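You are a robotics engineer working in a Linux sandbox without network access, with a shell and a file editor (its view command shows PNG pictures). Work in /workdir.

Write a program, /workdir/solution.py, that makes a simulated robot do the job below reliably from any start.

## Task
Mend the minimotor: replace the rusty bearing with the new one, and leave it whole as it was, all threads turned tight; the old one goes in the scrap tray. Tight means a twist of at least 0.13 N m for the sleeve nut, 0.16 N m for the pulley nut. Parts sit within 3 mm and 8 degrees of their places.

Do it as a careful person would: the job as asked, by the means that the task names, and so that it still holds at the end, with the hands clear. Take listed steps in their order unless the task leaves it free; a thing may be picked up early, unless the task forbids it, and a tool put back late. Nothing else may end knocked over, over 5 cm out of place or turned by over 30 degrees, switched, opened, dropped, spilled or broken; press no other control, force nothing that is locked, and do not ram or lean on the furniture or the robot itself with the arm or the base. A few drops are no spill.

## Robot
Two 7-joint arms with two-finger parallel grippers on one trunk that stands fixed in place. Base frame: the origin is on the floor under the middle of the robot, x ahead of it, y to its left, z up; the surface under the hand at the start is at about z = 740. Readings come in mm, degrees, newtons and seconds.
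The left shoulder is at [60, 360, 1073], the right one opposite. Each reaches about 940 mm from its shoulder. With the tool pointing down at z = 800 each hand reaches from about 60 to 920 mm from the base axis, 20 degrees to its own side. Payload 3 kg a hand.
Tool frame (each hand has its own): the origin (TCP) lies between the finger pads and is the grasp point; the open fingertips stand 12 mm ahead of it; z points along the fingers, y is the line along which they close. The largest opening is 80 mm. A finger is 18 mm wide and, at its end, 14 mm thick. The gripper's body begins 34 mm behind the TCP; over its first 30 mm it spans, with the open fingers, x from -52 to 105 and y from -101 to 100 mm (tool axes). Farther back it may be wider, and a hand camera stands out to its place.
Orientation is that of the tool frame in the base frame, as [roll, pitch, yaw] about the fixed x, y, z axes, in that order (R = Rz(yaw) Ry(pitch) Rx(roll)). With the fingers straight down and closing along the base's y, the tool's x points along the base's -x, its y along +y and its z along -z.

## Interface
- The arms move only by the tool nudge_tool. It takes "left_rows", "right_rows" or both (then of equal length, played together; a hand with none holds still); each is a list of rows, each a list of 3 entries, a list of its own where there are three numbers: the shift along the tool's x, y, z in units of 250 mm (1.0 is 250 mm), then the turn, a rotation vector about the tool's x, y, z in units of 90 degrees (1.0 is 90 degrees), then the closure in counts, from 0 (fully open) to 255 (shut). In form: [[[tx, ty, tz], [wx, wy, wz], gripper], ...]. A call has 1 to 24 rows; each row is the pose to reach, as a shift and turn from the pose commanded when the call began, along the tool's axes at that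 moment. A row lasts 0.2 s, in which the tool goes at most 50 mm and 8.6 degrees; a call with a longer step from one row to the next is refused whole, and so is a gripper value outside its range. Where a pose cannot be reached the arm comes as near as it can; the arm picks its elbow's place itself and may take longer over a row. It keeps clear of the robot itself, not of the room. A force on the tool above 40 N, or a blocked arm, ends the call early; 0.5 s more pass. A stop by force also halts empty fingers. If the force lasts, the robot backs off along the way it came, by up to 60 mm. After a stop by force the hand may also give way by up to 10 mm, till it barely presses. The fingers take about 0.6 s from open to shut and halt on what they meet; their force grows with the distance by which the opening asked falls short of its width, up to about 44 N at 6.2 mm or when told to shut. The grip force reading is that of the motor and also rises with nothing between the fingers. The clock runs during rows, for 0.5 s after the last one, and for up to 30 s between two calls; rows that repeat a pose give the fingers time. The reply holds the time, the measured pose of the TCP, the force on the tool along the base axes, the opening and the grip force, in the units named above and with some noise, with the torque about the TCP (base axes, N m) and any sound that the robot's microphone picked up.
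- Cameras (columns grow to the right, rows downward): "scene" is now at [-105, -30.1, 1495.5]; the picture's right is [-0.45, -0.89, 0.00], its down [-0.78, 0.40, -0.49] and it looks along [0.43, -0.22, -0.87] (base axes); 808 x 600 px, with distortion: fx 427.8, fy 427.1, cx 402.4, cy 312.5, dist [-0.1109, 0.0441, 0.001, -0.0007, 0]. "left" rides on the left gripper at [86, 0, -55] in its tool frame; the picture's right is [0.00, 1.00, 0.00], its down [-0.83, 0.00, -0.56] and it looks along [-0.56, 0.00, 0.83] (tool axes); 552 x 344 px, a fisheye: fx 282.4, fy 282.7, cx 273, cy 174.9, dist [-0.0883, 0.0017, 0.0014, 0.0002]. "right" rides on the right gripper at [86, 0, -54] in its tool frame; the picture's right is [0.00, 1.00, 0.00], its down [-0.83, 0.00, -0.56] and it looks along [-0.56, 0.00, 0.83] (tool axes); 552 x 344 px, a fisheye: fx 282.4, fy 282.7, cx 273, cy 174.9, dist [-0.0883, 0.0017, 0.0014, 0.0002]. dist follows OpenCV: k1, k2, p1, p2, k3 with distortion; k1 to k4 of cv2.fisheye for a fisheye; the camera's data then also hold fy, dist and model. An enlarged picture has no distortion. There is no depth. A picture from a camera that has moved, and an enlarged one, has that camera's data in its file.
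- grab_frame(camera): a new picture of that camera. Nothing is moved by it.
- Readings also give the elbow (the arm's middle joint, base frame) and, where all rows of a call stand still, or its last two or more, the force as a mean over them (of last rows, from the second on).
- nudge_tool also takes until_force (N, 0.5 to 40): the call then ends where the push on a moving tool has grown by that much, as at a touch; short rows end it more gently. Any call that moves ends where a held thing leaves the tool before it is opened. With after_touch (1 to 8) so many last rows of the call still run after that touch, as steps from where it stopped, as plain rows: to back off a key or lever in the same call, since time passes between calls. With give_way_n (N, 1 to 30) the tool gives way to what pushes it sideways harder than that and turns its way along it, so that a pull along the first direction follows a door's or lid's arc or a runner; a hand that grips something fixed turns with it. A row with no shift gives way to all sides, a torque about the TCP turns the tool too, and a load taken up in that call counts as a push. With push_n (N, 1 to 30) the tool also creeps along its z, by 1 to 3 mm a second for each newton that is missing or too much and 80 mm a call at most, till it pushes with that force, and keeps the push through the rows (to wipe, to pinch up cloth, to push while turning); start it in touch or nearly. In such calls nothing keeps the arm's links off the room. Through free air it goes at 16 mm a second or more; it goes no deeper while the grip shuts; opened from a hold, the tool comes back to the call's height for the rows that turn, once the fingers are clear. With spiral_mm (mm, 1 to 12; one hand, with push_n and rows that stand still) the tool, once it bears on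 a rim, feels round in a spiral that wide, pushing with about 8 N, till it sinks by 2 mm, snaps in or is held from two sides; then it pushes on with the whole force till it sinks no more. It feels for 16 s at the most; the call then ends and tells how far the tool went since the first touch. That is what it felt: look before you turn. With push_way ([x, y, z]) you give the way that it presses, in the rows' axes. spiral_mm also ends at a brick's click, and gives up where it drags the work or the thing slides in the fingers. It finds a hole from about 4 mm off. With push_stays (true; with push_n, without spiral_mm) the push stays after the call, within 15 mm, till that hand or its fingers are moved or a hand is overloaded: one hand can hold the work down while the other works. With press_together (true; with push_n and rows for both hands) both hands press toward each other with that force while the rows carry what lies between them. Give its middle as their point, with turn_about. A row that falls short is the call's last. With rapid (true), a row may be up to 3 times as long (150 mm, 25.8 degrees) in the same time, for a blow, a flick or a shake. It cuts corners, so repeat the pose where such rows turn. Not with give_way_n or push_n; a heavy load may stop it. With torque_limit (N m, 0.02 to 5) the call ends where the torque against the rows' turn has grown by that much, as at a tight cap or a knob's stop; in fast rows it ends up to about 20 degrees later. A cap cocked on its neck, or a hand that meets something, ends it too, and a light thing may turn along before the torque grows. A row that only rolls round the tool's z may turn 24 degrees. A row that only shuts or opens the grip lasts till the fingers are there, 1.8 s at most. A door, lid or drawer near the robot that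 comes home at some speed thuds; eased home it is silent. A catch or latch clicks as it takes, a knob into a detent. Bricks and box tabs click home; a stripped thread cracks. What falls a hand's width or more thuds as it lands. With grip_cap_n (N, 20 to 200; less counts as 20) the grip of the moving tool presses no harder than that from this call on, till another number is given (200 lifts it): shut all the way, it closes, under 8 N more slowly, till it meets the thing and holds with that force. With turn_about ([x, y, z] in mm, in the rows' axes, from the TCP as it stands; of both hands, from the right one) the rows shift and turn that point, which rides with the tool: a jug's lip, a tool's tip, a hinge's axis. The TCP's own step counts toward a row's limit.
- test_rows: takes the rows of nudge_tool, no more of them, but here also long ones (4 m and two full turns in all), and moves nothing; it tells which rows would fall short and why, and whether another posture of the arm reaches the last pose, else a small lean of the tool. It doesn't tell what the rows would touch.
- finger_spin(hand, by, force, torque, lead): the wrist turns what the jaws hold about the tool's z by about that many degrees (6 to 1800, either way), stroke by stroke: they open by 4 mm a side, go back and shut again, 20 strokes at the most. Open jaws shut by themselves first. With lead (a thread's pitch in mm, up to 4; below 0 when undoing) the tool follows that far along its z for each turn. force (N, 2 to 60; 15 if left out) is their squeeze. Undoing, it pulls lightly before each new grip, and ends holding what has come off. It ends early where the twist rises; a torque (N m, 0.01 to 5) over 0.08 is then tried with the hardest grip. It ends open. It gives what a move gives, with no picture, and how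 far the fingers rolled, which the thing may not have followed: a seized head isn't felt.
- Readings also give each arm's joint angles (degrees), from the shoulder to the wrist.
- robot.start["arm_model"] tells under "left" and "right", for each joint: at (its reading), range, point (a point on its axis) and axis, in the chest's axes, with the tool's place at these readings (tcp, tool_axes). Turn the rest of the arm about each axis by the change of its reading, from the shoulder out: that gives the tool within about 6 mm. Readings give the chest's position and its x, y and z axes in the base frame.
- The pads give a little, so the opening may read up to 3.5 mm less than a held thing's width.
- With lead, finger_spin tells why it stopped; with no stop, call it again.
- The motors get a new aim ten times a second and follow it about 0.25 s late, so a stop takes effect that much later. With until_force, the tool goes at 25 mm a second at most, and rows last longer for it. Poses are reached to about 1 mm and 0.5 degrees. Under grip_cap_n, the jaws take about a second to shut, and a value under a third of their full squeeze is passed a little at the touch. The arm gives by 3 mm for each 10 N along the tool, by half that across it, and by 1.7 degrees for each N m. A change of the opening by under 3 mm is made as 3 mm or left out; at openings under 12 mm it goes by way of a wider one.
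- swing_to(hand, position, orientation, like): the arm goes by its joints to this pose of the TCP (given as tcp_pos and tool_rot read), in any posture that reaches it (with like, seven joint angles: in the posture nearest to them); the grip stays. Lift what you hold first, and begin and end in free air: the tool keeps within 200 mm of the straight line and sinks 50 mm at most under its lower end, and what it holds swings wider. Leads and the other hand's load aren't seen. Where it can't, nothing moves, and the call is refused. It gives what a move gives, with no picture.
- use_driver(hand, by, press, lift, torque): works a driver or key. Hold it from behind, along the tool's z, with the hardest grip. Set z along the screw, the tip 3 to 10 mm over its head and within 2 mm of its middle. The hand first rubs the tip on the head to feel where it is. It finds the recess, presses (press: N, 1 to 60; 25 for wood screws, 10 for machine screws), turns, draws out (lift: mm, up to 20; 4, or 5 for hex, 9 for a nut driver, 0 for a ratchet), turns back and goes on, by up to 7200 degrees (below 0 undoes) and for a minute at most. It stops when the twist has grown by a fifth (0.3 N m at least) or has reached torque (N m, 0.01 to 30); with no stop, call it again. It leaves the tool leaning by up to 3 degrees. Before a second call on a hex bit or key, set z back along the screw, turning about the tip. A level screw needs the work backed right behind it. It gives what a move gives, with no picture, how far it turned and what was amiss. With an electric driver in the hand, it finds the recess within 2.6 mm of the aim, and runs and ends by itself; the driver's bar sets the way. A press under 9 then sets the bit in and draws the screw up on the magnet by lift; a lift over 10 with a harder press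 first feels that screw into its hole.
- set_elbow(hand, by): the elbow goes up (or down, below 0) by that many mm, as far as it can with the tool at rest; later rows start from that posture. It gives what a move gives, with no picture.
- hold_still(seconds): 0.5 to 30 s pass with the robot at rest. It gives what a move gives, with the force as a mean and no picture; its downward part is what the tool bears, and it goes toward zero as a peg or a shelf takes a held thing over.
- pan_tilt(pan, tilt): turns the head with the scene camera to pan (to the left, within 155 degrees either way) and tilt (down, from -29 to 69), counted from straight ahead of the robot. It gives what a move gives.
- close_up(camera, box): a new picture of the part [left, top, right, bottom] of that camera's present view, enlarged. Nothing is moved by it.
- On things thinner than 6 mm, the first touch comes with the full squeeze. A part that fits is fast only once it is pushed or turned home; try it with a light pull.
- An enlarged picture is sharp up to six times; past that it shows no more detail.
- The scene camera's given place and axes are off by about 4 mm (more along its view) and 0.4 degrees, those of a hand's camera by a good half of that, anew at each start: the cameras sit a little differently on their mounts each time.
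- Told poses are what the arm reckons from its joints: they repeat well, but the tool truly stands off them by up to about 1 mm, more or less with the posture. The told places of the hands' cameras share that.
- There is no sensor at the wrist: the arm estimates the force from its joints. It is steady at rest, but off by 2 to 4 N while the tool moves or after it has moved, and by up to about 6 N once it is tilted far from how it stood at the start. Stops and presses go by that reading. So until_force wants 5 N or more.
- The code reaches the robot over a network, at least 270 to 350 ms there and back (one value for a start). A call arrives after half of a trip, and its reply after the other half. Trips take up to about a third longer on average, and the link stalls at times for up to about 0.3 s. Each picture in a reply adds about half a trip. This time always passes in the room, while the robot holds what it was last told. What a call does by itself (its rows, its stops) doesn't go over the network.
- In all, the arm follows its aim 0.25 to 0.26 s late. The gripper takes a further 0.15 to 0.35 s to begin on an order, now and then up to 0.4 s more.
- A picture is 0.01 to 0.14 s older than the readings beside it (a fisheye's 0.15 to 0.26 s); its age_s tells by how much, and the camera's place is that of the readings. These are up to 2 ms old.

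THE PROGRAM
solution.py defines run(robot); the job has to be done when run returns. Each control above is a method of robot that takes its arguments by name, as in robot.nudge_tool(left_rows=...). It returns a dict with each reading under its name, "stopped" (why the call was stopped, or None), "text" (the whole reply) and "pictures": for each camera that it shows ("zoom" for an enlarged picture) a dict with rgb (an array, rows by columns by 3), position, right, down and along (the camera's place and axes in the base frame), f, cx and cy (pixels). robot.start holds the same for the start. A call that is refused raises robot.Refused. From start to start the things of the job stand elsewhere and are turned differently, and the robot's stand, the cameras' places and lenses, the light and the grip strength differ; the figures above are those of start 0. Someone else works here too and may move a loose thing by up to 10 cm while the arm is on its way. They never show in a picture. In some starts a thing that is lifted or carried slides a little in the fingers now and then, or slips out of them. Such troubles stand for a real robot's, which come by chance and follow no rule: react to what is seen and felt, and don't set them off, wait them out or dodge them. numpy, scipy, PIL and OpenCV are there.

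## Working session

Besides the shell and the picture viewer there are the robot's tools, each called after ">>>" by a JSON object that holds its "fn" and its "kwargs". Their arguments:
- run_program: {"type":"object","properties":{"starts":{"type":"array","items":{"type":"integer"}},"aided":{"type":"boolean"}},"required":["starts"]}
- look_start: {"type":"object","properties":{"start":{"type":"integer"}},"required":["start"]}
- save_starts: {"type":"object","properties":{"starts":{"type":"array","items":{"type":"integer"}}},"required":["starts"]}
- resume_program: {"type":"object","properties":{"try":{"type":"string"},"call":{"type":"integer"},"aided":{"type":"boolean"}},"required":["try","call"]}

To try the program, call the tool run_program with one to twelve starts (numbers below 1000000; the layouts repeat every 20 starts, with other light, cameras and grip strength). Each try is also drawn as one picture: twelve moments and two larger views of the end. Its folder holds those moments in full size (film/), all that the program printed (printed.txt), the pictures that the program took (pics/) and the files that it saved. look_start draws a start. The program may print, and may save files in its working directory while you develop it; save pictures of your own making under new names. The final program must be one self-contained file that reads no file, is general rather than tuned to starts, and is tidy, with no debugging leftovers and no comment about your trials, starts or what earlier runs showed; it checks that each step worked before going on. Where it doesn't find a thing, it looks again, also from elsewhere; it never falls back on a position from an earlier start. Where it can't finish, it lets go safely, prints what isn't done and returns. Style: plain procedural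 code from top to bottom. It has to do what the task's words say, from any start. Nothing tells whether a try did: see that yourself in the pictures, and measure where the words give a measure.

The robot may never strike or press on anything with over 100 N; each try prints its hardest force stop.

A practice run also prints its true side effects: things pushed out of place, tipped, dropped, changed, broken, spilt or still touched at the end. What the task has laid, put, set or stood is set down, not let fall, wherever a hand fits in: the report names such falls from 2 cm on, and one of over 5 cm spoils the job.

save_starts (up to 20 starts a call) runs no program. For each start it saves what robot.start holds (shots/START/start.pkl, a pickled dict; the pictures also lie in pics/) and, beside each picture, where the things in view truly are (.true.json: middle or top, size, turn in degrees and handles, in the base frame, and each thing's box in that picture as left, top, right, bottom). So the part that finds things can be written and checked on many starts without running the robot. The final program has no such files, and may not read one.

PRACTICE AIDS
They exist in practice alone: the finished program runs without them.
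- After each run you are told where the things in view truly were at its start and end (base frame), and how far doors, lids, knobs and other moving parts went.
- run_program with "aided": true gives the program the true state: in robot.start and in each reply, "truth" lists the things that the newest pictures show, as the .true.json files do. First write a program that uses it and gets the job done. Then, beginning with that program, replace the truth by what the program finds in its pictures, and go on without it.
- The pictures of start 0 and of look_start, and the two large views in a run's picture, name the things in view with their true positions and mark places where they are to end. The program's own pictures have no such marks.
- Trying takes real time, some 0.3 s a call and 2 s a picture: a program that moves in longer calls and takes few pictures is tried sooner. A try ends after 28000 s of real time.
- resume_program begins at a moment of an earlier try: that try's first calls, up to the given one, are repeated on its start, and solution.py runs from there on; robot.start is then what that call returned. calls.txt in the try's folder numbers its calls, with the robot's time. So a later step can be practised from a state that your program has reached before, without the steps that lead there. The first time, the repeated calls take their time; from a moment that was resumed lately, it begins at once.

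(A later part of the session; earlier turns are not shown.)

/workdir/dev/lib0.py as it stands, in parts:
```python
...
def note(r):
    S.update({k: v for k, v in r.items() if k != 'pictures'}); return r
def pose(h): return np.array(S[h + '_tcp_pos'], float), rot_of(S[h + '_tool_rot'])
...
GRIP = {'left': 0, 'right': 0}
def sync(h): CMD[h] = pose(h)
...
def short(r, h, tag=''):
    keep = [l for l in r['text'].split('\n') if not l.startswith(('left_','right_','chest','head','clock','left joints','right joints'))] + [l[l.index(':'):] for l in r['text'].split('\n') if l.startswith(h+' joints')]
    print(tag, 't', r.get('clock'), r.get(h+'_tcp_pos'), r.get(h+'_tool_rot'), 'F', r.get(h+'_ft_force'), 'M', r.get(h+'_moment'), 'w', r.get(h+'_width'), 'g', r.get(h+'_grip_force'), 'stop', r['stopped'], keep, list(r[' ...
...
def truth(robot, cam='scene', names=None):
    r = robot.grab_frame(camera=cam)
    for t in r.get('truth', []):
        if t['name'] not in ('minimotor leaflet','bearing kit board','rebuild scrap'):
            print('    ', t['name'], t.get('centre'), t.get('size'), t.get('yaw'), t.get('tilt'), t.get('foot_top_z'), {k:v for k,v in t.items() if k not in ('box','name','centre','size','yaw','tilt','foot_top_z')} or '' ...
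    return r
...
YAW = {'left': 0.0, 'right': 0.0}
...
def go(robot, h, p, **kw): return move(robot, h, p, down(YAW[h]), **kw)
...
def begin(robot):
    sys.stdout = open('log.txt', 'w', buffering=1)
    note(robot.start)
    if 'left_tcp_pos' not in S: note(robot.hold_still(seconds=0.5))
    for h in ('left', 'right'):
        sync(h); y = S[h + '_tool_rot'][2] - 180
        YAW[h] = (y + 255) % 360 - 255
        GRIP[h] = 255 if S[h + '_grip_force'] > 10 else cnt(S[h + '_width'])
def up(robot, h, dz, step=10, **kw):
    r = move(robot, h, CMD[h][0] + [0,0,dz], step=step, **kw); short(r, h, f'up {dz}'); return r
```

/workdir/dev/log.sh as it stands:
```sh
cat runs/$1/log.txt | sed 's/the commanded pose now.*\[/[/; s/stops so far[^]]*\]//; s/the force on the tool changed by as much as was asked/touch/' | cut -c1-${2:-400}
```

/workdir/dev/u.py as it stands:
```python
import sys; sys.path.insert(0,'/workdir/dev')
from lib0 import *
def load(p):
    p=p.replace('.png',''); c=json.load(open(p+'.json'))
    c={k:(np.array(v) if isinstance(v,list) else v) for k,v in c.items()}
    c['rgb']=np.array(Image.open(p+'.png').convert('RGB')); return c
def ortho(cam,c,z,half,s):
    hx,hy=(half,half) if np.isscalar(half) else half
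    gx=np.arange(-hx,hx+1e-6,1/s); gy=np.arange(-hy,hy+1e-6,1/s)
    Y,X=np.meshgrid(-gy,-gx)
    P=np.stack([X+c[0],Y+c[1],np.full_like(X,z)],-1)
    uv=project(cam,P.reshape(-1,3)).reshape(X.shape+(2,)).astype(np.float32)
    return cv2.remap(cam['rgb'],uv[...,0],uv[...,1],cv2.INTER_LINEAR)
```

View /workdir/view/a.png

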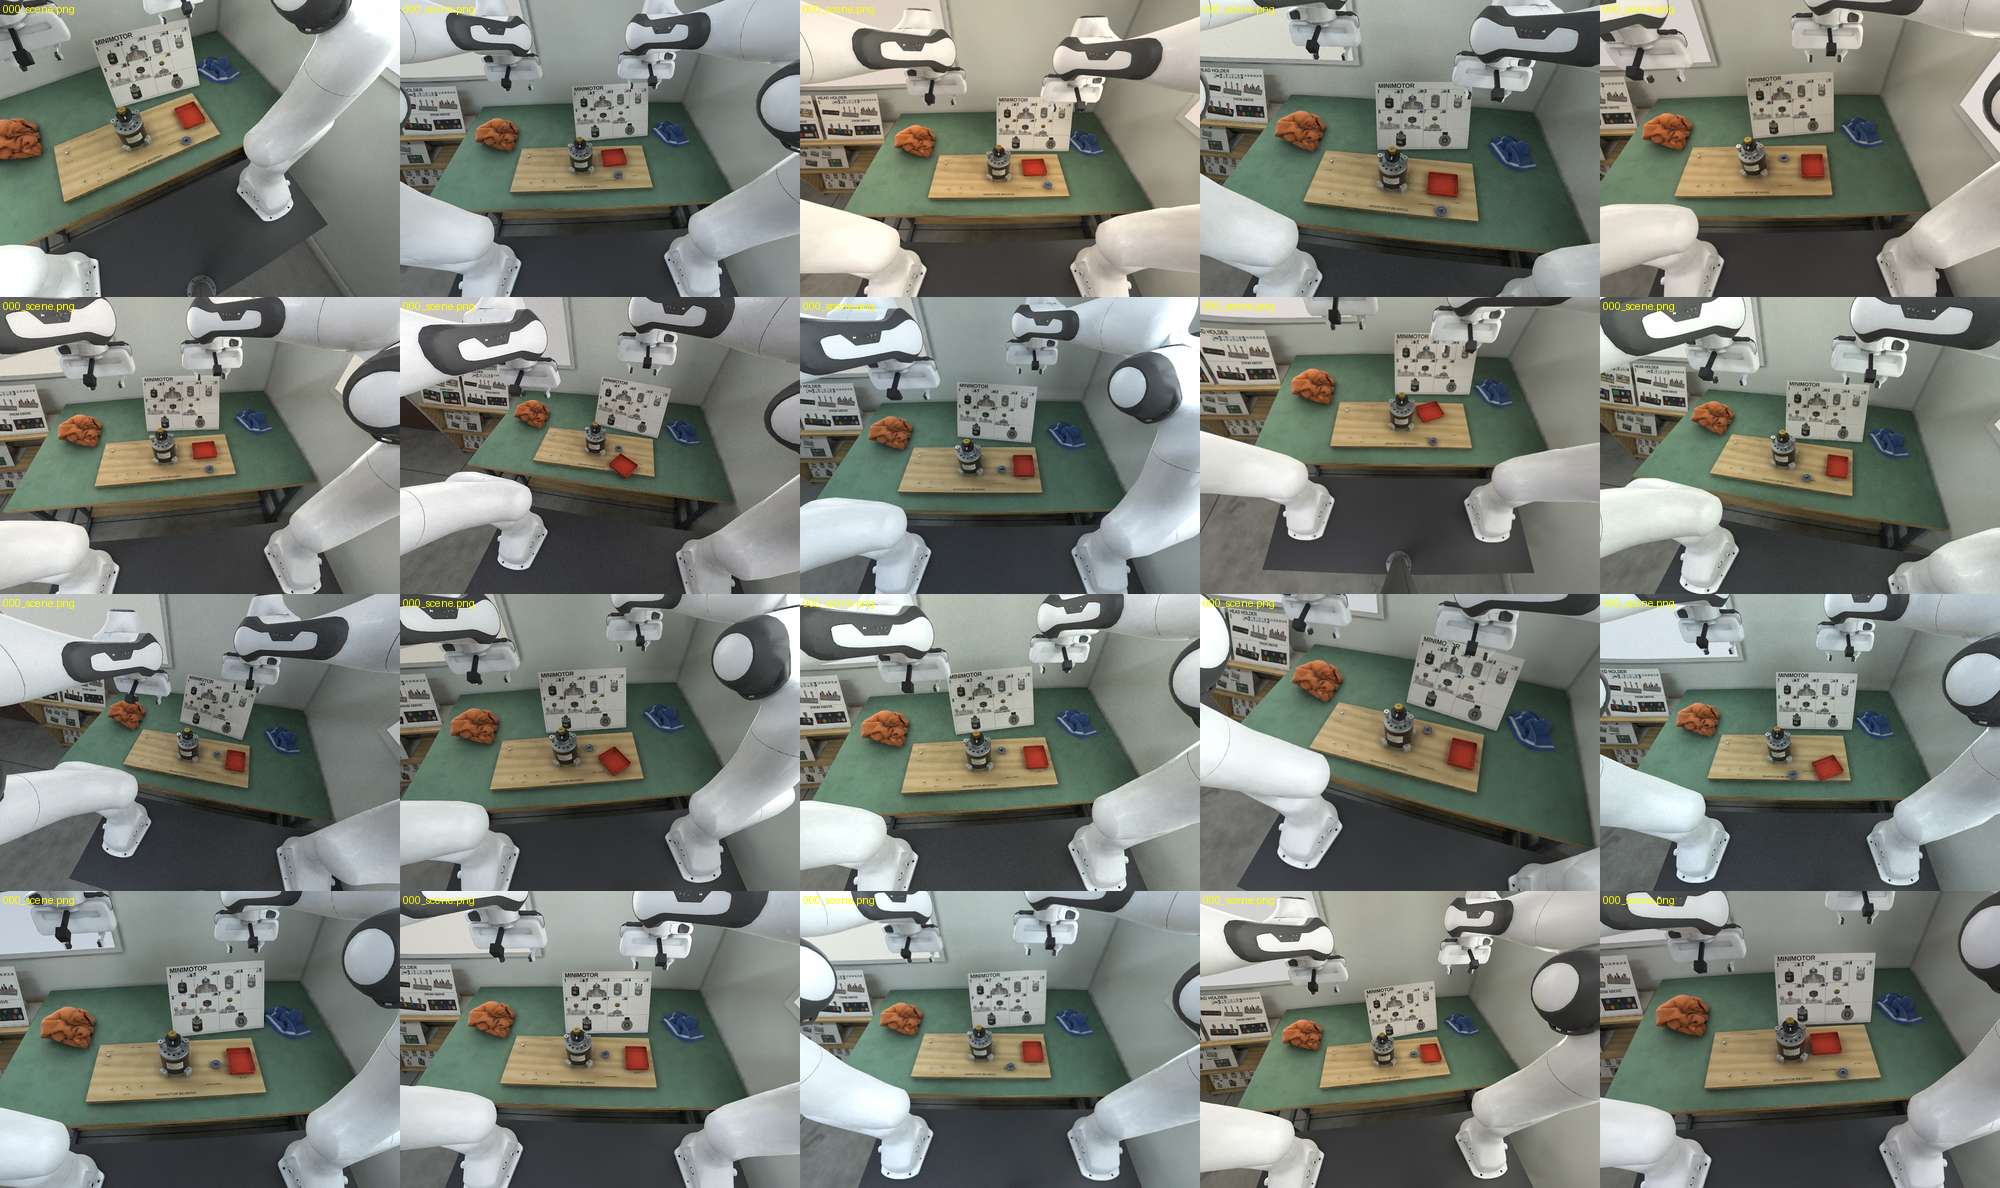

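```bash
cd /workdir && cat > /tmp/t.py <<'EOF'
import sys; sys.path.insert(0,'/workdir/dev')
from vis import *
names=['012_start0/held_pnut','012_start0/pulley_on','012_start0/held_pulley','012_start0/pulley_parked','012_start0/collar_on','013_start0/held_collar','013_start0/held_collar_peg','013_start0/collar_parked','011_start0/cal1']
ims=[pickle.load(open(f'runs/{n}.pkl','rb'))['rgb'] for n in names]
Image.fromarray(np.vstack([np.hstack(ims[i:i+3]) for i in (0,3,6)])).save('view/a.png')
EOF
python3 /tmp/t.py
```

```text
(no output)
```

View /workdir/view/a.png

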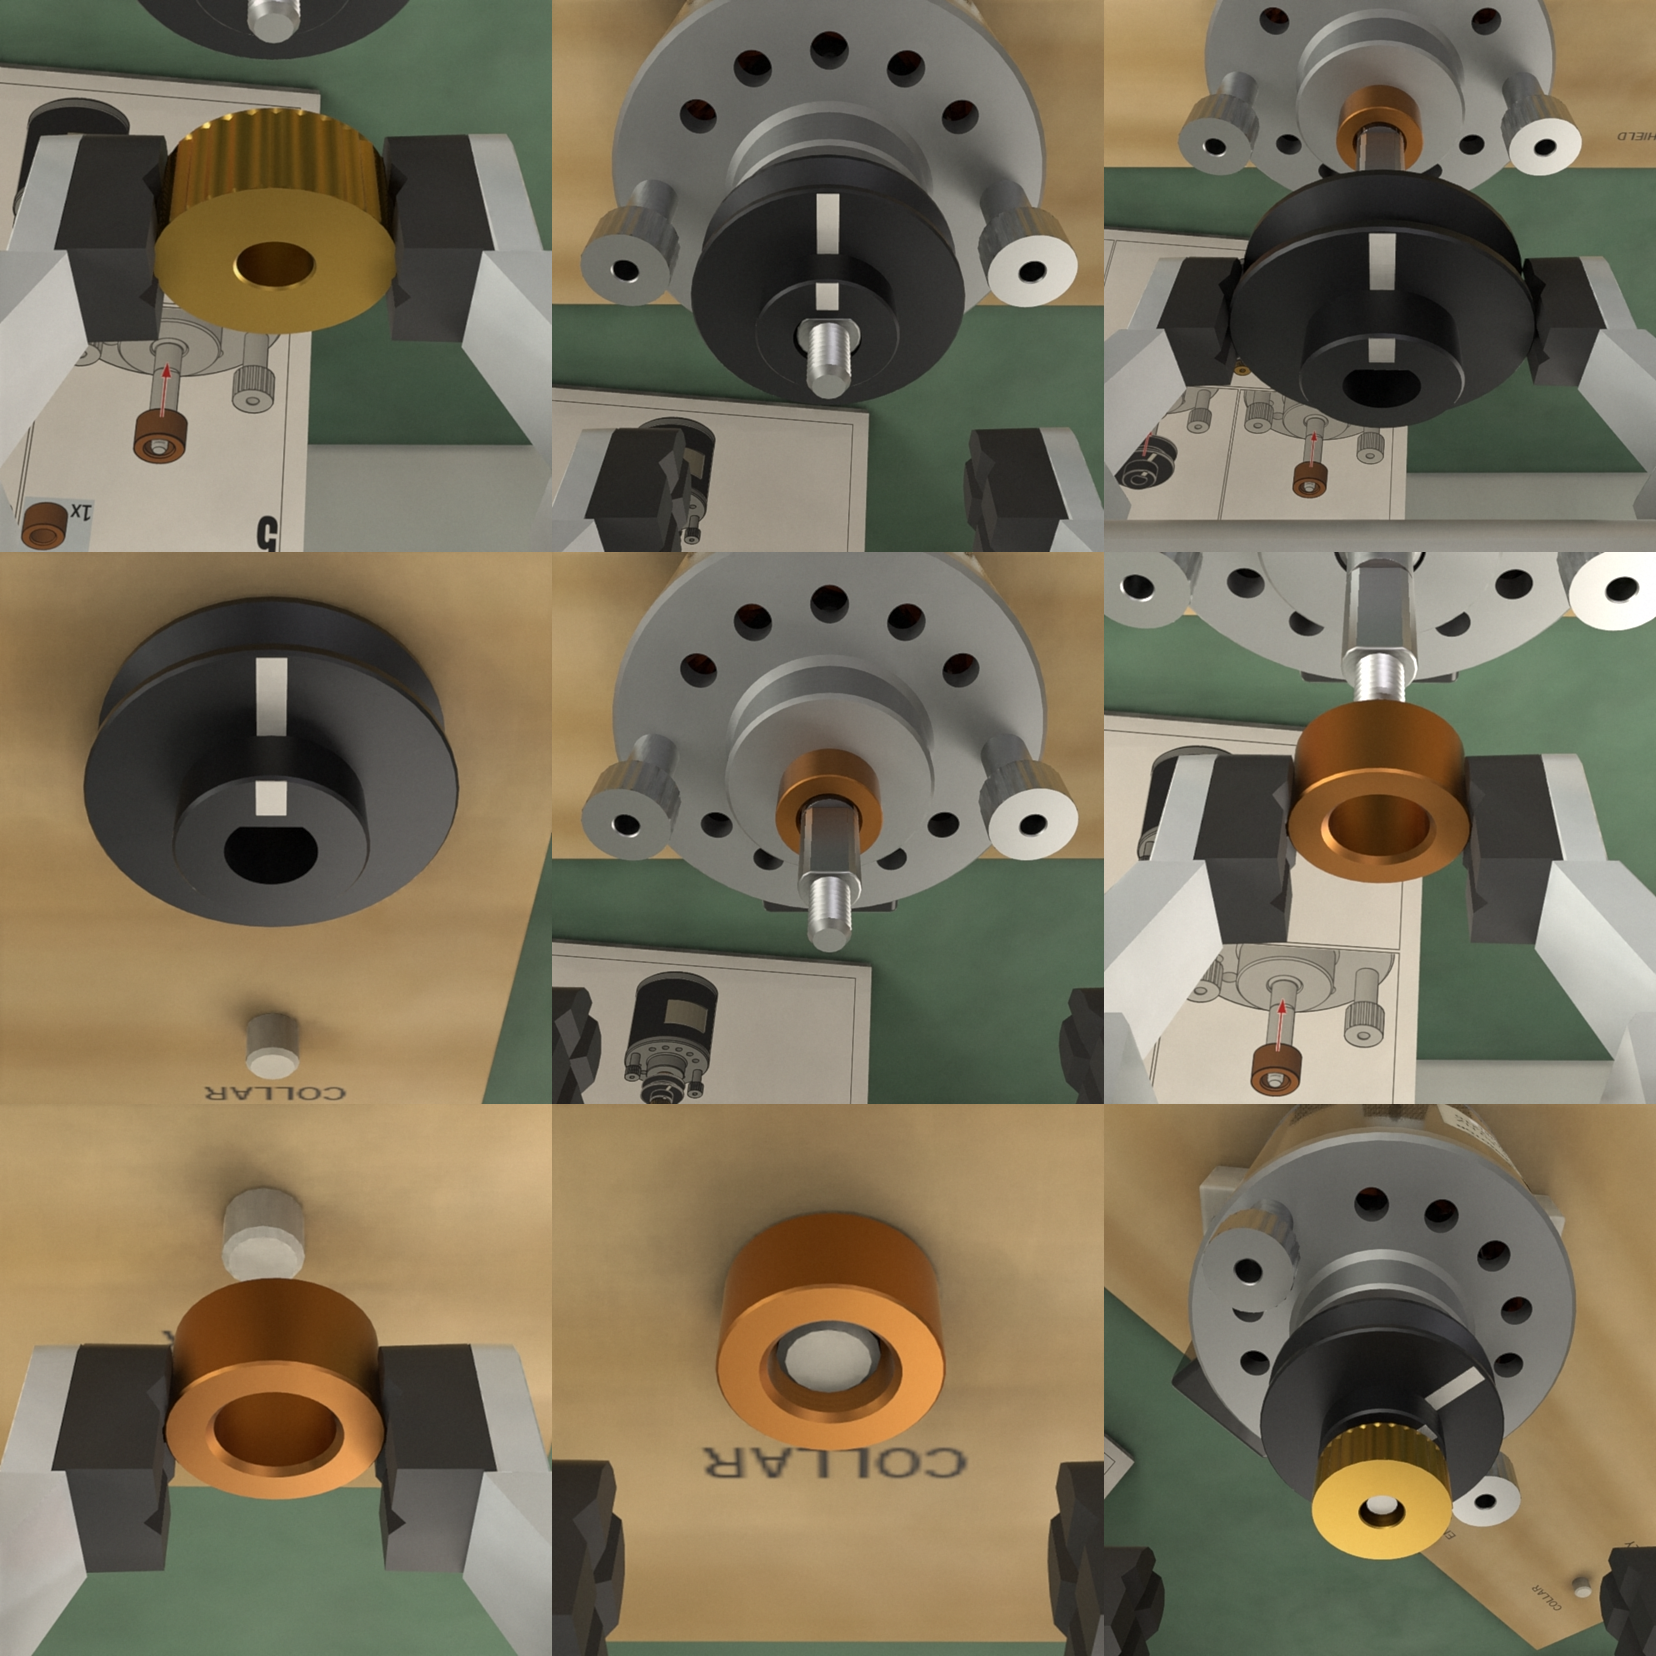

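```bash
cd /workdir && grep -h "commanded pose now" runs/01[5-9]_start0/log.txt | cut -c150-600 | sort | uniq | head -5
cat dev/lib0.py > solution.py && cat >> solution.py <<'EOF'

def settle(robot,h,n=2):
    return note(robot.nudge_tool(**{h + '_rows': [[[0,0,0],[0,0,0],GRIP[h]]]*n}))
def run(robot):
    begin(robot); h='left'; YAW[h]=-90
    p0 = pose(h)[0] + [1.6,0.6,0]
    for d in ([1.6,0,0],[0,-2.2,0],[-2,2,0],[0.8,0,0],[-0.8,0,0],[0,0.8,0],[0,-0.8,0]):
        p = p0 + d; print('== offset', d)
        go(robot,h,[p[0],p[1],922]); r=up(robot,h,-18,step=2,until_force=6); truth(robot,h,['sleeve'])
        if r[h+'_tcp_pos'][2] > 909:
            r = note(robot.nudge_tool(left_rows=[[[0,0,0],[0,0,0],255]]*3, push_n=8, spiral_mm=4)); sync(h); short(r,h,'spiral'); truth(robot,h,['sleeve'])
        up(robot,h,22,step=4); sync(h)
    print(r['text'])
    print(robot.test_rows(left_rows=[[[0,0,0],[0,0,-3],255]]))
    print(robot.test_rows(left_rows=[[[0,0,-0.2],[0,0,0],255]]))
    print(robot.test_rows(left_rows=[[[0,0,-0.2],[0,0,0],255],[[3,0,-0.2],[0,0,0],255]]))
EOF
```

```text
 (right hand): the force on the tool changed by as much as was asked; the commanded pose now lies on the row's line, as far along as the tool got ['stops so far: 2, the hardest at 40 N', "stopped in row 5 (right hand): the force on the tool changed by as much as was asked; the commanded pose now lies on the row's line, as far along as the tool got", ': [70.0, -320.0]'] []
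 16 (left hand): the force on the tool changed by as much as was asked; the commanded pose now lies on the row's line, as far along as the tool got ['stops so far: 2, the hardest at 40 N', "stopped in row 16 (left hand): the force on the tool changed by as much as was asked; the commanded pose now lies on the row's line, as far along as the tool got", ': [320.0, -70.0]'] []
(right hand): the force on the tool changed by as much as was asked; the commanded pose now lies on the row's line, as far along as the tool got ['stops so far: 2, the hardest at 40 N', "stopped in row 4 (right hand): the force on the tool changed by as much as was asked; the commanded pose now lies on the row's line, as far along as the tool got", ': [70.0, -320.0]'] []
): the force on the tool changed by as much as was asked; the commanded pose now lies on the row's line, as far along as the tool got ['stops so far: 2, the hardest at 40 N', "stopped in row 3 (left hand): the force on the tool changed by as much as was asked; the commanded pose now lies on the row's line, as far along as the tool got", ': [320.0, -70.0]'] []
: the force on the tool changed by as much as was asked; the commanded pose now lies on the row's line, as far along as the tool got ['stops so far: 1, the hardest at 40 N', "stopped in row 6 (left hand): the force on the tool changed by as much as was asked; the commanded pose now lies on the row's line, as far along as the tool got", ': [300.0, -100.0]'] []
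```

>>> {"fn": "resume_program", "kwargs": {"try": "018_start0", "call": 321, "aided": true}}

```text
start 0: the program ran to its end; ended at 675 s after 41 calls; force stops 0; side effects: rebuild nut0 is still touched; picture: runs/020_start0/film.png
truly, at the start (base frame, mm): end shield middle [455.0, -5.0, 871.0], turned -90.0 degrees; drive pulley middle [455.0, -5.0, 911.0], turned -90.0 degrees; new bearing middle [338.0, -190.0, 763.0], turned 171.0 degrees; sleeve nut middle [455.0, 40.0, 885.0], turned -90.0 degrees; sleeve nut middle [455.0, -50.0, 885.0], turned -90.0 degrees; pulley nut middle [455.0, -5.0, 931.0], turned -90.0 degrees; rebuild scrap top [450.0, -260.0, 761.0], turned -90.0 degrees; minimotor leaflet middle [742.0, -201.0, 873.0], turned -96.0 degrees; minimotor body middle [467.0, -5.0, 846.0], turned -90.0 degrees; scrap tray middle [450.0, -260.0, 768.0], turned -90.0 degrees; bearing kit board middle [445.0, -5.0, 763.0], turned -90.0 degrees
truly, at the end (base frame, mm): end shield middle [455.0, -4.0, 871.0], turned -89.0 degrees; shaft collar middle [514.0, 275.0, 763.0], turned -2.0 degrees; drive pulley middle [435.0, 275.0, 769.0], turned -90.0 degrees; sleeve nut middle [454.0, 41.0, 912.0], turned -135.0 degrees; sleeve nut middle [340.0, 186.0, 767.0], turned -111.0 degrees; pulley nut middle [352.0, 238.0, 768.0], turned 69.0 degrees; rusty bearing middle [451.0, -260.0, 767.0], turned -90.0 degrees; rebuild scrap top [450.0, -260.0, 761.0], turned -90.0 degrees; minimotor body middle [467.0, -4.0, 846.0], turned -89.0 degrees; bearing kit board middle [445.0, -5.0, 763.0], turned -90.0 degrees; scrap tray middle [450.0, -260.0, 768.0], turned -90.0 degrees; minimotor leaflet middle [742.0, -201.0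, 873.0], turned -96.0 degrees; shop towel middle [696.0, -533.0, 756.0], its own corners [[722.0, -554.0, 741.0], [756.0, -466.0, 772.0], [716.0, -425.0, 741.0], [597.0, -639.0, 741.0]], 27% lying open
```

```bash
cd /workdir && sh dev/log.sh 020_start0 900 | grep -v -e rusty -e pulley -e collar -e shirt -e '340.0, 186'
```

```text
== offset [1.6, 0, 0]
up -18 t 608.8 [457.0, 41.2, 917.5] [-179.9, 0.3, 90.3] F [1.8, 0.0, 2.0] M [-0.13, 0.19, -0.01] w 18.7 g 44.3 stop stopped in row 4 (left hand): touch; []
     sleeve nut [457.0, 41.0, 901.0] [20.0, 20.0, 32.0] -135.0 1 [885.0, 917.0] 
spiral t 614.8 [454.4, 41.5, 906.4] [179.7, 0.3, 90.3] F [1.0, -0.6, 4.8] M [0.06, 0.07, 0.01] w 18.6 g 44.7 stop stopped in row 3 (left hand): it sank and bears again, or is held from two sides; the commanded pose is now the measured one ['the left tool went since the first touch: [-2.9, 0.2, -10.9]', ''] []
     sleeve nut [455.0, 41.0, 890.0] [20.0, 20.0, 32.0] -135.0 0 [874.0, 906.0] 
up 22 t 617.3 [454.2, 41.9, 928.1] [179.7, 0.3, 90.3] F [0.7, 1.3, 0.7] M [-0.13, 0.14, -0.01] w 18.6 g 44.4 stop None [''] []
== offset [0, -2.2, 0]
up -18 t 620.1 [454.7, 38.8, 917.8] [180.0, 0.2, 90.0] F [0.6, 0.6, 2.2] M [-0.09, -0.02, 0.0] w 18.6 g 44.0 stop stopped in row 5 (left hand): touch; []
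     sleeve nut [455.0, 38.0, 901.0] [20.0, 20.0, 32.0] -136.0 0 [885.0, 917.0] 
spiral t 625.8 [454.3, 41.7, 906.7] [-179.9, 0.1, 89.9] F [0.4, -0.2, 4.3] M [0.02, 0.06, -0.03] w 18.6 g 44.0 stop stopped in row 3 (left hand): it sank and bears again, or is held from two sides; the commanded pose is now the measured one ['the left tool went since the first touch: [-0.4, 3.0, -11.0]', ''] []
     sleeve nut [455.0, 41.0, 890.0] [20.0, 20.0, 32.0] -136.0 0 [874.0, 906.0] 
up 22 t 628.2 [454.2, 42.0, 928.5] [-179.9, 0.1, 89.9] F [1.7, 0.6, 1.2] M [-0.1, 0.12, -0.01] w 18.6 g 43.8 stop None [''] []
== offset [-2, 2, 0]
up -18 t 632.2 [454.1, 42.1, 906.9] [179.8, 0.3, 89.9] F [5.2, -1.6, 2.2] M [0.0, 0.13, -0.08] w 18.6 g 43.3 stop stopped in row 10 (left hand): touch; []
     sleeve nut [455.0, 41.0, 890.0] [20.0, 20.0, 32.0] -135.0 0 [874.0, 906.0] 
up 22 t 634.8 [452.9, 42.8, 929.0] [179.9, 0.2, 89.9] F [1.1, 0.0, 1.0] M [0.01, 0.19, -0.11] w 18.6 g 44.6 stop None [''] []
== offset [0.8, 0, 0]
up -18 t 637.7 [455.2, 41.5, 917.0] [179.8, -0.3, 90.0] F [1.1, 1.2, 3.3] M [-0.1, 0.15, 0.08] w 18.6 g 44.2 stop stopped in row 4 (left hand): touch; []
     sleeve nut [456.0, 41.0, 900.0] [20.0, 20.0, 32.0] -135.0 0 [884.0, 916.0] 
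spiral t 641.0 [454.3, 41.8, 906.9] [-180.0, -0.4, 90.0] F [2.2, 0.9, 2.5] M [-0.06, 0.14, 0.01] w 18.6 g 43.6 stop stopped in row 3 (left hand): it sank and bears again, or is held from two sides; the commanded pose is now the measured one ['the left tool went since the first touch: [-0.7, 0.3, -9.9]', ''] []
     sleeve nut [455.0, 41.0, 890.0] [20.0, 20.0, 32.0] -135.0 0 [874.0, 906.0] 
up 22 t 643.6 [454.2, 41.9, 929.1] [-180.0, -0.4, 90.0] F [1.3, 0.5, 0.7] M [-0.13, 0.11, 0.03] w 18.6 g 44.2 stop None [''] []
== offset [-0.8, 0, 0]
up -18 t 646.4 [454.3, 41.5, 916.5] [-179.8, 0.1, 90.0] F [2.2, 0.3, 3.0] M [0.01, 0.25, -0.02] w 18.6 g 44.4 stop stopped in row 4 (left hand): touch; []
     sleeve nut [455.0, 40.0, 900.0] [20.0, 20.0, 32.0] -135.0 0 [883.0, 916.0] 
spiral t 654.2 [454.2, 41.6, 906.9] [-179.9, 0.2, 89.4] F [-0.2, -0.7, 4.5] M [0.05, 0.11, -0.08] w 18.6 g 44.1 stop stopped in row 3 (left hand): it sank and bears again, or is held from two sides; the commanded pose is now the measured one ['the left tool went since the first touch: [0.0, 0.1, -0.1]', ''] []
     sleeve nut [455.0, 41.0, 890.0] [20.0, 20.0, 32.0] -136.0 0 [874.0, 906.0] 
up 22 t 656.7 [454.7, 41.4, 928.4] [180.0, 0.2, 89.4] F [1.2, 0.4, 0.9] M [0.0, 0.09, -0.01] w 18.6 g 43.6 stop None [''] []
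== offset [0, 0.8, 0]
up -18 t 660.4 [454.2, 41.9, 907.2] [180.0, 0.2, 89.9] F [0.4, -0.3, 2.3] M [-0.02, 0.14, -0.01] w 18.6 g 44.0 stop stopped in row 9 (left hand): touch; []
     sleeve nut [455.0, 41.0, 890.0] [20.0, 20.0, 32.0] -135.0 0 [874.0, 906.0] 
up 22 t 662.9 [454.2, 42.9, 929.4] [180.0, 0.2, 89.9] F [0.9, 0.5, 2.0] M [-0.1, 0.02, -0.07] w 18.6 g 43.3 stop None [''] []
== offset [0, -0.8, 0]
up -18 t 665.5 [454.9, 39.6, 918.3] [180.0, 0.2, 89.9] F [1.3, 2.4, 3.9] M [-0.34, 0.12, 0.08] w 18.6 g 44.2 stop stopped in row 4 (left hand): touch; []
     sleeve nut [455.0, 39.0, 901.0] [20.0, 20.0, 32.0] -135.0 0 [885.0, 917.0] 
spiral t 671.8 [454.0, 42.4, 907.1] [179.9, 0.0, 89.9] F [-0.5, 0.6, 5.9] M [-0.14, -0.09, -0.04] w 18.6 g 43.6 stop stopped in row 3 (left hand): it sank and bears again, or is held from two sides; the commanded pose is now the measured one ['the left tool went since the first touch: [-0.6, 2.4, -11.1]', ''] []
     sleeve nut [455.0, 41.0, 890.0] [20.0, 20.0, 32.0] -135.0 0 [874.0, 906.0] 
up 22 t 674.4 [453.9, 42.2, 929.2] [179.9, -0.1, 89.9] F [0.0, -0.3, 1.4] M [-0.01, 0.04, -0.17] w 18.6 g 44.5 stop None [''] []
clock: 671.8
left_tcp_pos: [454.0, 42.4, 907.1]
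left_tool_rot: [179.9, 0.0, 89.9]
left_ft_force: [-0.5, 0.6, 5.9]
left_mean force: [0.56, 0.98, 9.47]
left_moment: [-0.14, -0.09, -0.04]
left_width: 18.6
left_grip_force: 43.6
left_joint angles: [14.4, 8.6, 24.2, 135.9, -6.0, 36.4, -46.8]
left_elbow: [169.1, 296.9, 1374.0]
right_tcp_pos: [454.0, -333.6, 1044.5]
right_tool_rot: [-179.9, -0.1, 179.7]
right_ft_force: [-0.7, 1.4, 0.2]
right_mean force: [-1.11, 1.73, 0.29]
right_moment: [-0.23, -0.19, 0.21]
right_width: 51.8
right_grip_force: 0.0
right_joint angles: [-0.6, -25.1, 4.3, 148.4, 2.1, 56.7, 2.4]
right_elbow: [0.8, -353.0, 1394.0]
left joints allow a turn about the tool's z of: [200.0, -170.0]
the left tool went since the first touch: [-0.6, 2.4, -11.1]
chest position: [-0.1, 0.0, 1072.9]
chest axes: [[1.0, 0.0, 0.0], [0.0, 1.0, 0.0], [0.0, 0.0, 1.0]]
head pan, tilt: [-27.0, 60.9]
stops so far: 2, the hardest at 40 N
stopped in row 3 (left hand): it sank and bears again, or is held from two sides; the commanded pose is now the measured one
```

```bash
cd /workdir
tail -3 runs/020_start0/log.txt | sed "s/'truth':.*\]}\]//" | cut -c1-900; python3 - <<'EOF'
import pickle
s=pickle.load(open('/workdir/shots/3/start.pkl','rb'))
print(s.keys()); print({k:(v if k!='rgb' else v.shape) for k,v in s['pictures']['left'].items()}); print({k:(v if k!='rgb' else v.shape) for k,v in s['pictures']['scene'].items()})
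for i in range(20):
    s=pickle.load(open(f'/workdir/shots/{i}/start.pkl','rb')); print(i,s['left_tcp_pos'],s['left_tool_rot'],s['right_tcp_pos'],s['right_tool_rot'],s['chest position'], s['left_joint angles'][6], s['right_joint angles'][6])
EOF
```

```text
{'stopped': None, 'text': 'left hand would fall short: row 1 (row 1: joint 2, 7 at its end (1 is at the shoulder); short by 1.0 mm and 51.0 degrees; another posture of the arm reaches the last pose)', 'left hand would fall short': 'row 1 (row 1: joint 2, 7 at its end (1 is at the shoulder); short by 1.0 mm and 51.0 degrees; another posture of the arm reaches the last pose)', 'truth': [{'name': 'end shield', 'centre': [455.0, -4.0, 871.0], 'size': [112.0, 112.0, 32.0], 'yaw': -89.0, 'tilt': 0, 'foot_top_z': [855.0, 887.0]}, {'name': 'shaft collar', 'centre': [514.0, 275.0, 763.0], 'size': [24.0, 24.0, 12.0], 'yaw': -2.0, 'tilt': 0, 'foot_top_z': [757.0, 769.0]}, {'name': 'drive pulley', 'centre': [435.0, 275.0, 769.0], 'size': [56.0, 56.0, 24.0], 'yaw': -90.0, 'tilt': 0, 'foot_top_z': [757.0, 781.0]}, {'name': 'sleeve nut', 'centre': [454.0, 41.0, 912.0], 'size': [20.0, 20.0, 32.0], 'yaw'
{'stopped': None, 'text': 'every row is in reach', 'every row is in reach': '', 'truth': [{'name': 'end shield', 'centre': [455.0, -4.0, 871.0], 'size': [112.0, 112.0, 32.0], 'yaw': -89.0, 'tilt': 0, 'foot_top_z': [855.0, 887.0]}, {'name': 'shaft collar', 'centre': [514.0, 275.0, 763.0], 'size': [24.0, 24.0, 12.0], 'yaw': -2.0, 'tilt': 0, 'foot_top_z': [757.0, 769.0]}, {'name': 'drive pulley', 'centre': [435.0, 275.0, 769.0], 'size': [56.0, 56.0, 24.0], 'yaw': -90.0, 'tilt': 0, 'foot_top_z': [757.0, 781.0]}, {'name': 'sleeve nut', 'centre': [454.0, 41.0, 912.0], 'size': [20.0, 20.0, 32.0], 'yaw': -135.0, 'tilt': 0, 'foot_top_z': [896.0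, 928.0]}, {'name': 'sleeve nut', 'centre': [340.0, 186.0, 767.0], 'size': [20.0, 20.0, 32.0], 'yaw': -111.0, 'tilt': 90, 'foot_top_z': [754.0, 779.0]}, {'name': 'pulley nut', 'centre': [352.0, 238.0, 768.0], 'size': [28.0, 28.0, 14.0], 'yaw': 69.0, 'tilt':
{'stopped': None, 'text': 'every row is in reach', 'every row is in reach': '', 'truth': [{'name': 'end shield', 'centre': [455.0, -4.0, 871.0], 'size': [112.0, 112.0, 32.0], 'yaw': -89.0, 'tilt': 0, 'foot_top_z': [855.0, 887.0]}, {'name': 'shaft collar', 'centre': [514.0, 275.0, 763.0], 'size': [24.0, 24.0, 12.0], 'yaw': -2.0, 'tilt': 0, 'foot_top_z': [757.0, 769.0]}, {'name': 'drive pulley', 'centre': [435.0, 275.0, 769.0], 'size': [56.0, 56.0, 24.0], 'yaw': -90.0, 'tilt': 0, 'foot_top_z': [757.0, 781.0]}, {'name': 'sleeve nut', 'centre': [454.0, 41.0, 912.0], 'size': [20.0, 20.0, 32.0], 'yaw': -135.0, 'tilt': 0, 'foot_top_z': [896.0, 928.0]}, {'name': 'sleeve nut', 'centre': [340.0, 186.0, 767.0], 'size': [20.0, 20.0, 32.0], 'yaw': -111.0, 'tilt': 90, 'foot_top_z': [754.0, 779.0]}, {'name': 'pulley nut', 'centre': [352.0, 238.0, 768.0], 'size': [28.0, 28.0, 14.0], 'yaw': 69.0, 'tilt':
dict_keys(['stopped', 'text', 'clock', 'left_tcp_pos', 'left_tool_rot', 'left_ft_force', 'left_moment', 'left_width', 'left_grip_force', 'left_joint angles', 'left_elbow', 'right_tcp_pos', 'right_tool_rot', 'right_ft_force', 'right_moment', 'right_width', 'right_grip_force', 'right_joint angles', 'right_elbow', 'chest position', 'chest axes', 'head pan, tilt', 'pictures', 'arm_model'])
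{'position': array([ 481.8,  298.5, 1267.4]), 'right': array([-1.e-04,  1.e+00, -7.e-04]), 'down': array([8.269e-01, 6.000e-04, 5.623e-01]), 'along': array([ 5.623e-01, -6.000e-04, -8.269e-01]), 'f': 282.4, 'cx': 273.0, 'cy': 174.9, 'fy': 282.7, 'dist': array([-0.0883,  0.0017,  0.0014,  0.0002]), 'model': 'fisheye', 'age_s': 0.168, 'rgb': (344, 552, 3)}
{'position': array([ -85.2,    9.6, 1511.6]), 'right': array([ 0.1212, -0.9926,  0.    ]), 'down': array([-0.7404, -0.0904, -0.666 ]), 'along': array([ 0.6611,  0.0807, -0.7459]), 'f': 461.4, 'cx': 402.4, 'cy': 312.5, 'fy': 460.7, 'dist': array([-0.1109,  0.0441,  0.001 , -0.0007,  0.    ]), 'model': 'radial', 'age_s': 0.119, 'rgb': (600, 808, 3)}
0 [503.0, 134.4, 1160.0] [179.9, -0.1, 180.0] [591.5, -292.5, 1122.7] [180.0, 0.0, -180.0] [-0.1, 0.0, 1072.9] 25.9 7.1
1 [597.0, 271.7, 1141.0] [180.0, 0.0, -180.0] [574.5, -209.2, 1150.3] [-180.0, 0.0, 180.0] [0.1, 0.3, 1073.1] 9.1 16.0
2 [525.0, 207.3, 1154.9] [180.0, 0.0, -179.9] [492.6, -251.5, 1144.4] [180.0, -0.1, -180.0] [-0.1, 0.1, 1073.0] 17.0 12.3
3 [566.6, 297.9, 1213.8] [180.0, 0.0, -180.0] [495.7, -170.9, 1152.2] [180.0, 0.0, -180.0] [0.0, 0.0, 1073.1] 6.7 21.1
4 [440.4, 381.2, 1217.6] [180.0, 0.0, -180.0] [535.1, -83.3, 1218.1] [180.0, 0.0, 180.0] [0.2, -0.1, 1072.9] -1.9 30.1
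5 [490.7, 226.8, 1205.4] [180.0, 0.0, -180.0] [555.7, -119.0, 1177.0] [180.0, 0.0, 180.0] [-0.1, 0.1, 1073.0] 14.4 25.7
6 [405.1, 331.6, 1185.5] [-179.9, 0.0, -179.9] [567.6, -42.3, 1219.4] [-179.9, 0.1, 180.0] [-0.0, -0.1, 1072.9] 3.7 32.5
7 [440.0, 292.0, 1172.3] [180.0, -0.1, -180.0] [678.2, -124.0, 1136.7] [-180.0, 0.0, 180.0] [-0.1, -0.1, 1072.9] 7.7 21.9
8 [498.7, 171.1, 1193.4] [179.9, 0.1, -179.9] [477.7, -191.0, 1133.3] [-180.0, 0.0, -179.9] [-0.0, -0.0, 1073.0] 21.3 19.3
9 [408.8, 322.6, 1218.6] [-180.0, 0.0, 180.0] [479.7, -74.2, 1214.0] [-179.8, -0.1, -179.9] [0.0, 0.0, 1073.0] 4.6 33.0
10 [405.1, 332.0, 1125.1] [180.0, 0.1, 180.0] [521.8, -33.4, 1151.4] [179.9, 0.0, -179.9] [-0.2, 0.1, 1073.0] 2.1 35.2
11 [493.7, 288.2, 1156.7] [-180.0, 0.0, -179.9] [666.6, -202.3, 1155.2] [-180.0, 0.1, -180.0] [-0.2, 0.1, 1073.0] 7.6 15.2
12 [472.5, 203.7, 1140.8] [-180.0, 0.0, -180.0] [577.6, -258.4, 1130.2] [-180.0, 0.0, -179.9] [0.1, -0.1, 1072.9] 18.0 10.6
13 [497.3, 451.3, 1145.5] [-179.9, 0.0, 179.9] [517.4, 7.3, 1141.7] [180.0, 0.0, 180.0] [-0.1, 0.2, 1073.1] -11.2 39.1
14 [567.5, 289.5, 1219.8] [180.0, 0.0, 179.9] [613.1, -158.7, 1171.7] [180.0, 0.0, -179.9] [-0.0, 0.0, 1073.0] 7.5 20.2
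15 [551.2, 270.7, 1221.6] [180.0, 0.1, -179.9] [647.5, -208.6, 1137.5] [-180.0, 0.0, 179.9] [-0.2, -0.1, 1072.9] 9.6 15.0
16 [478.1, 256.4, 1223.5] [-180.0, 0.1, -179.9] [504.1, -150.8, 1187.9] [-180.0, 0.0, -179.9] [-0.1, -0.1, 1073.0] 11.6 23.7
17 [606.4, 321.2, 1172.8] [-180.0, 0.0, 180.0] [548.1, -141.9, 1226.6] [-180.0, 0.0, -180.0] [0.1, -0.2, 1073.1] 4.1 23.8
18 [540.3, 198.6, 1172.0] [-180.0, 0.1, 179.9] [584.3, -356.1, 1195.8] [180.0, 0.0, 180.0] [0.2, 0.1, 1073.2] 17.5 0.6
19 [505.1, 207.3, 1124.8] [-180.0, 0.0, 180.0] [639.7, -230.3, 1190.6] [180.0, 0.0, 180.0] [-0.1, 0.0, 1073.0] 16.9 12.9
```

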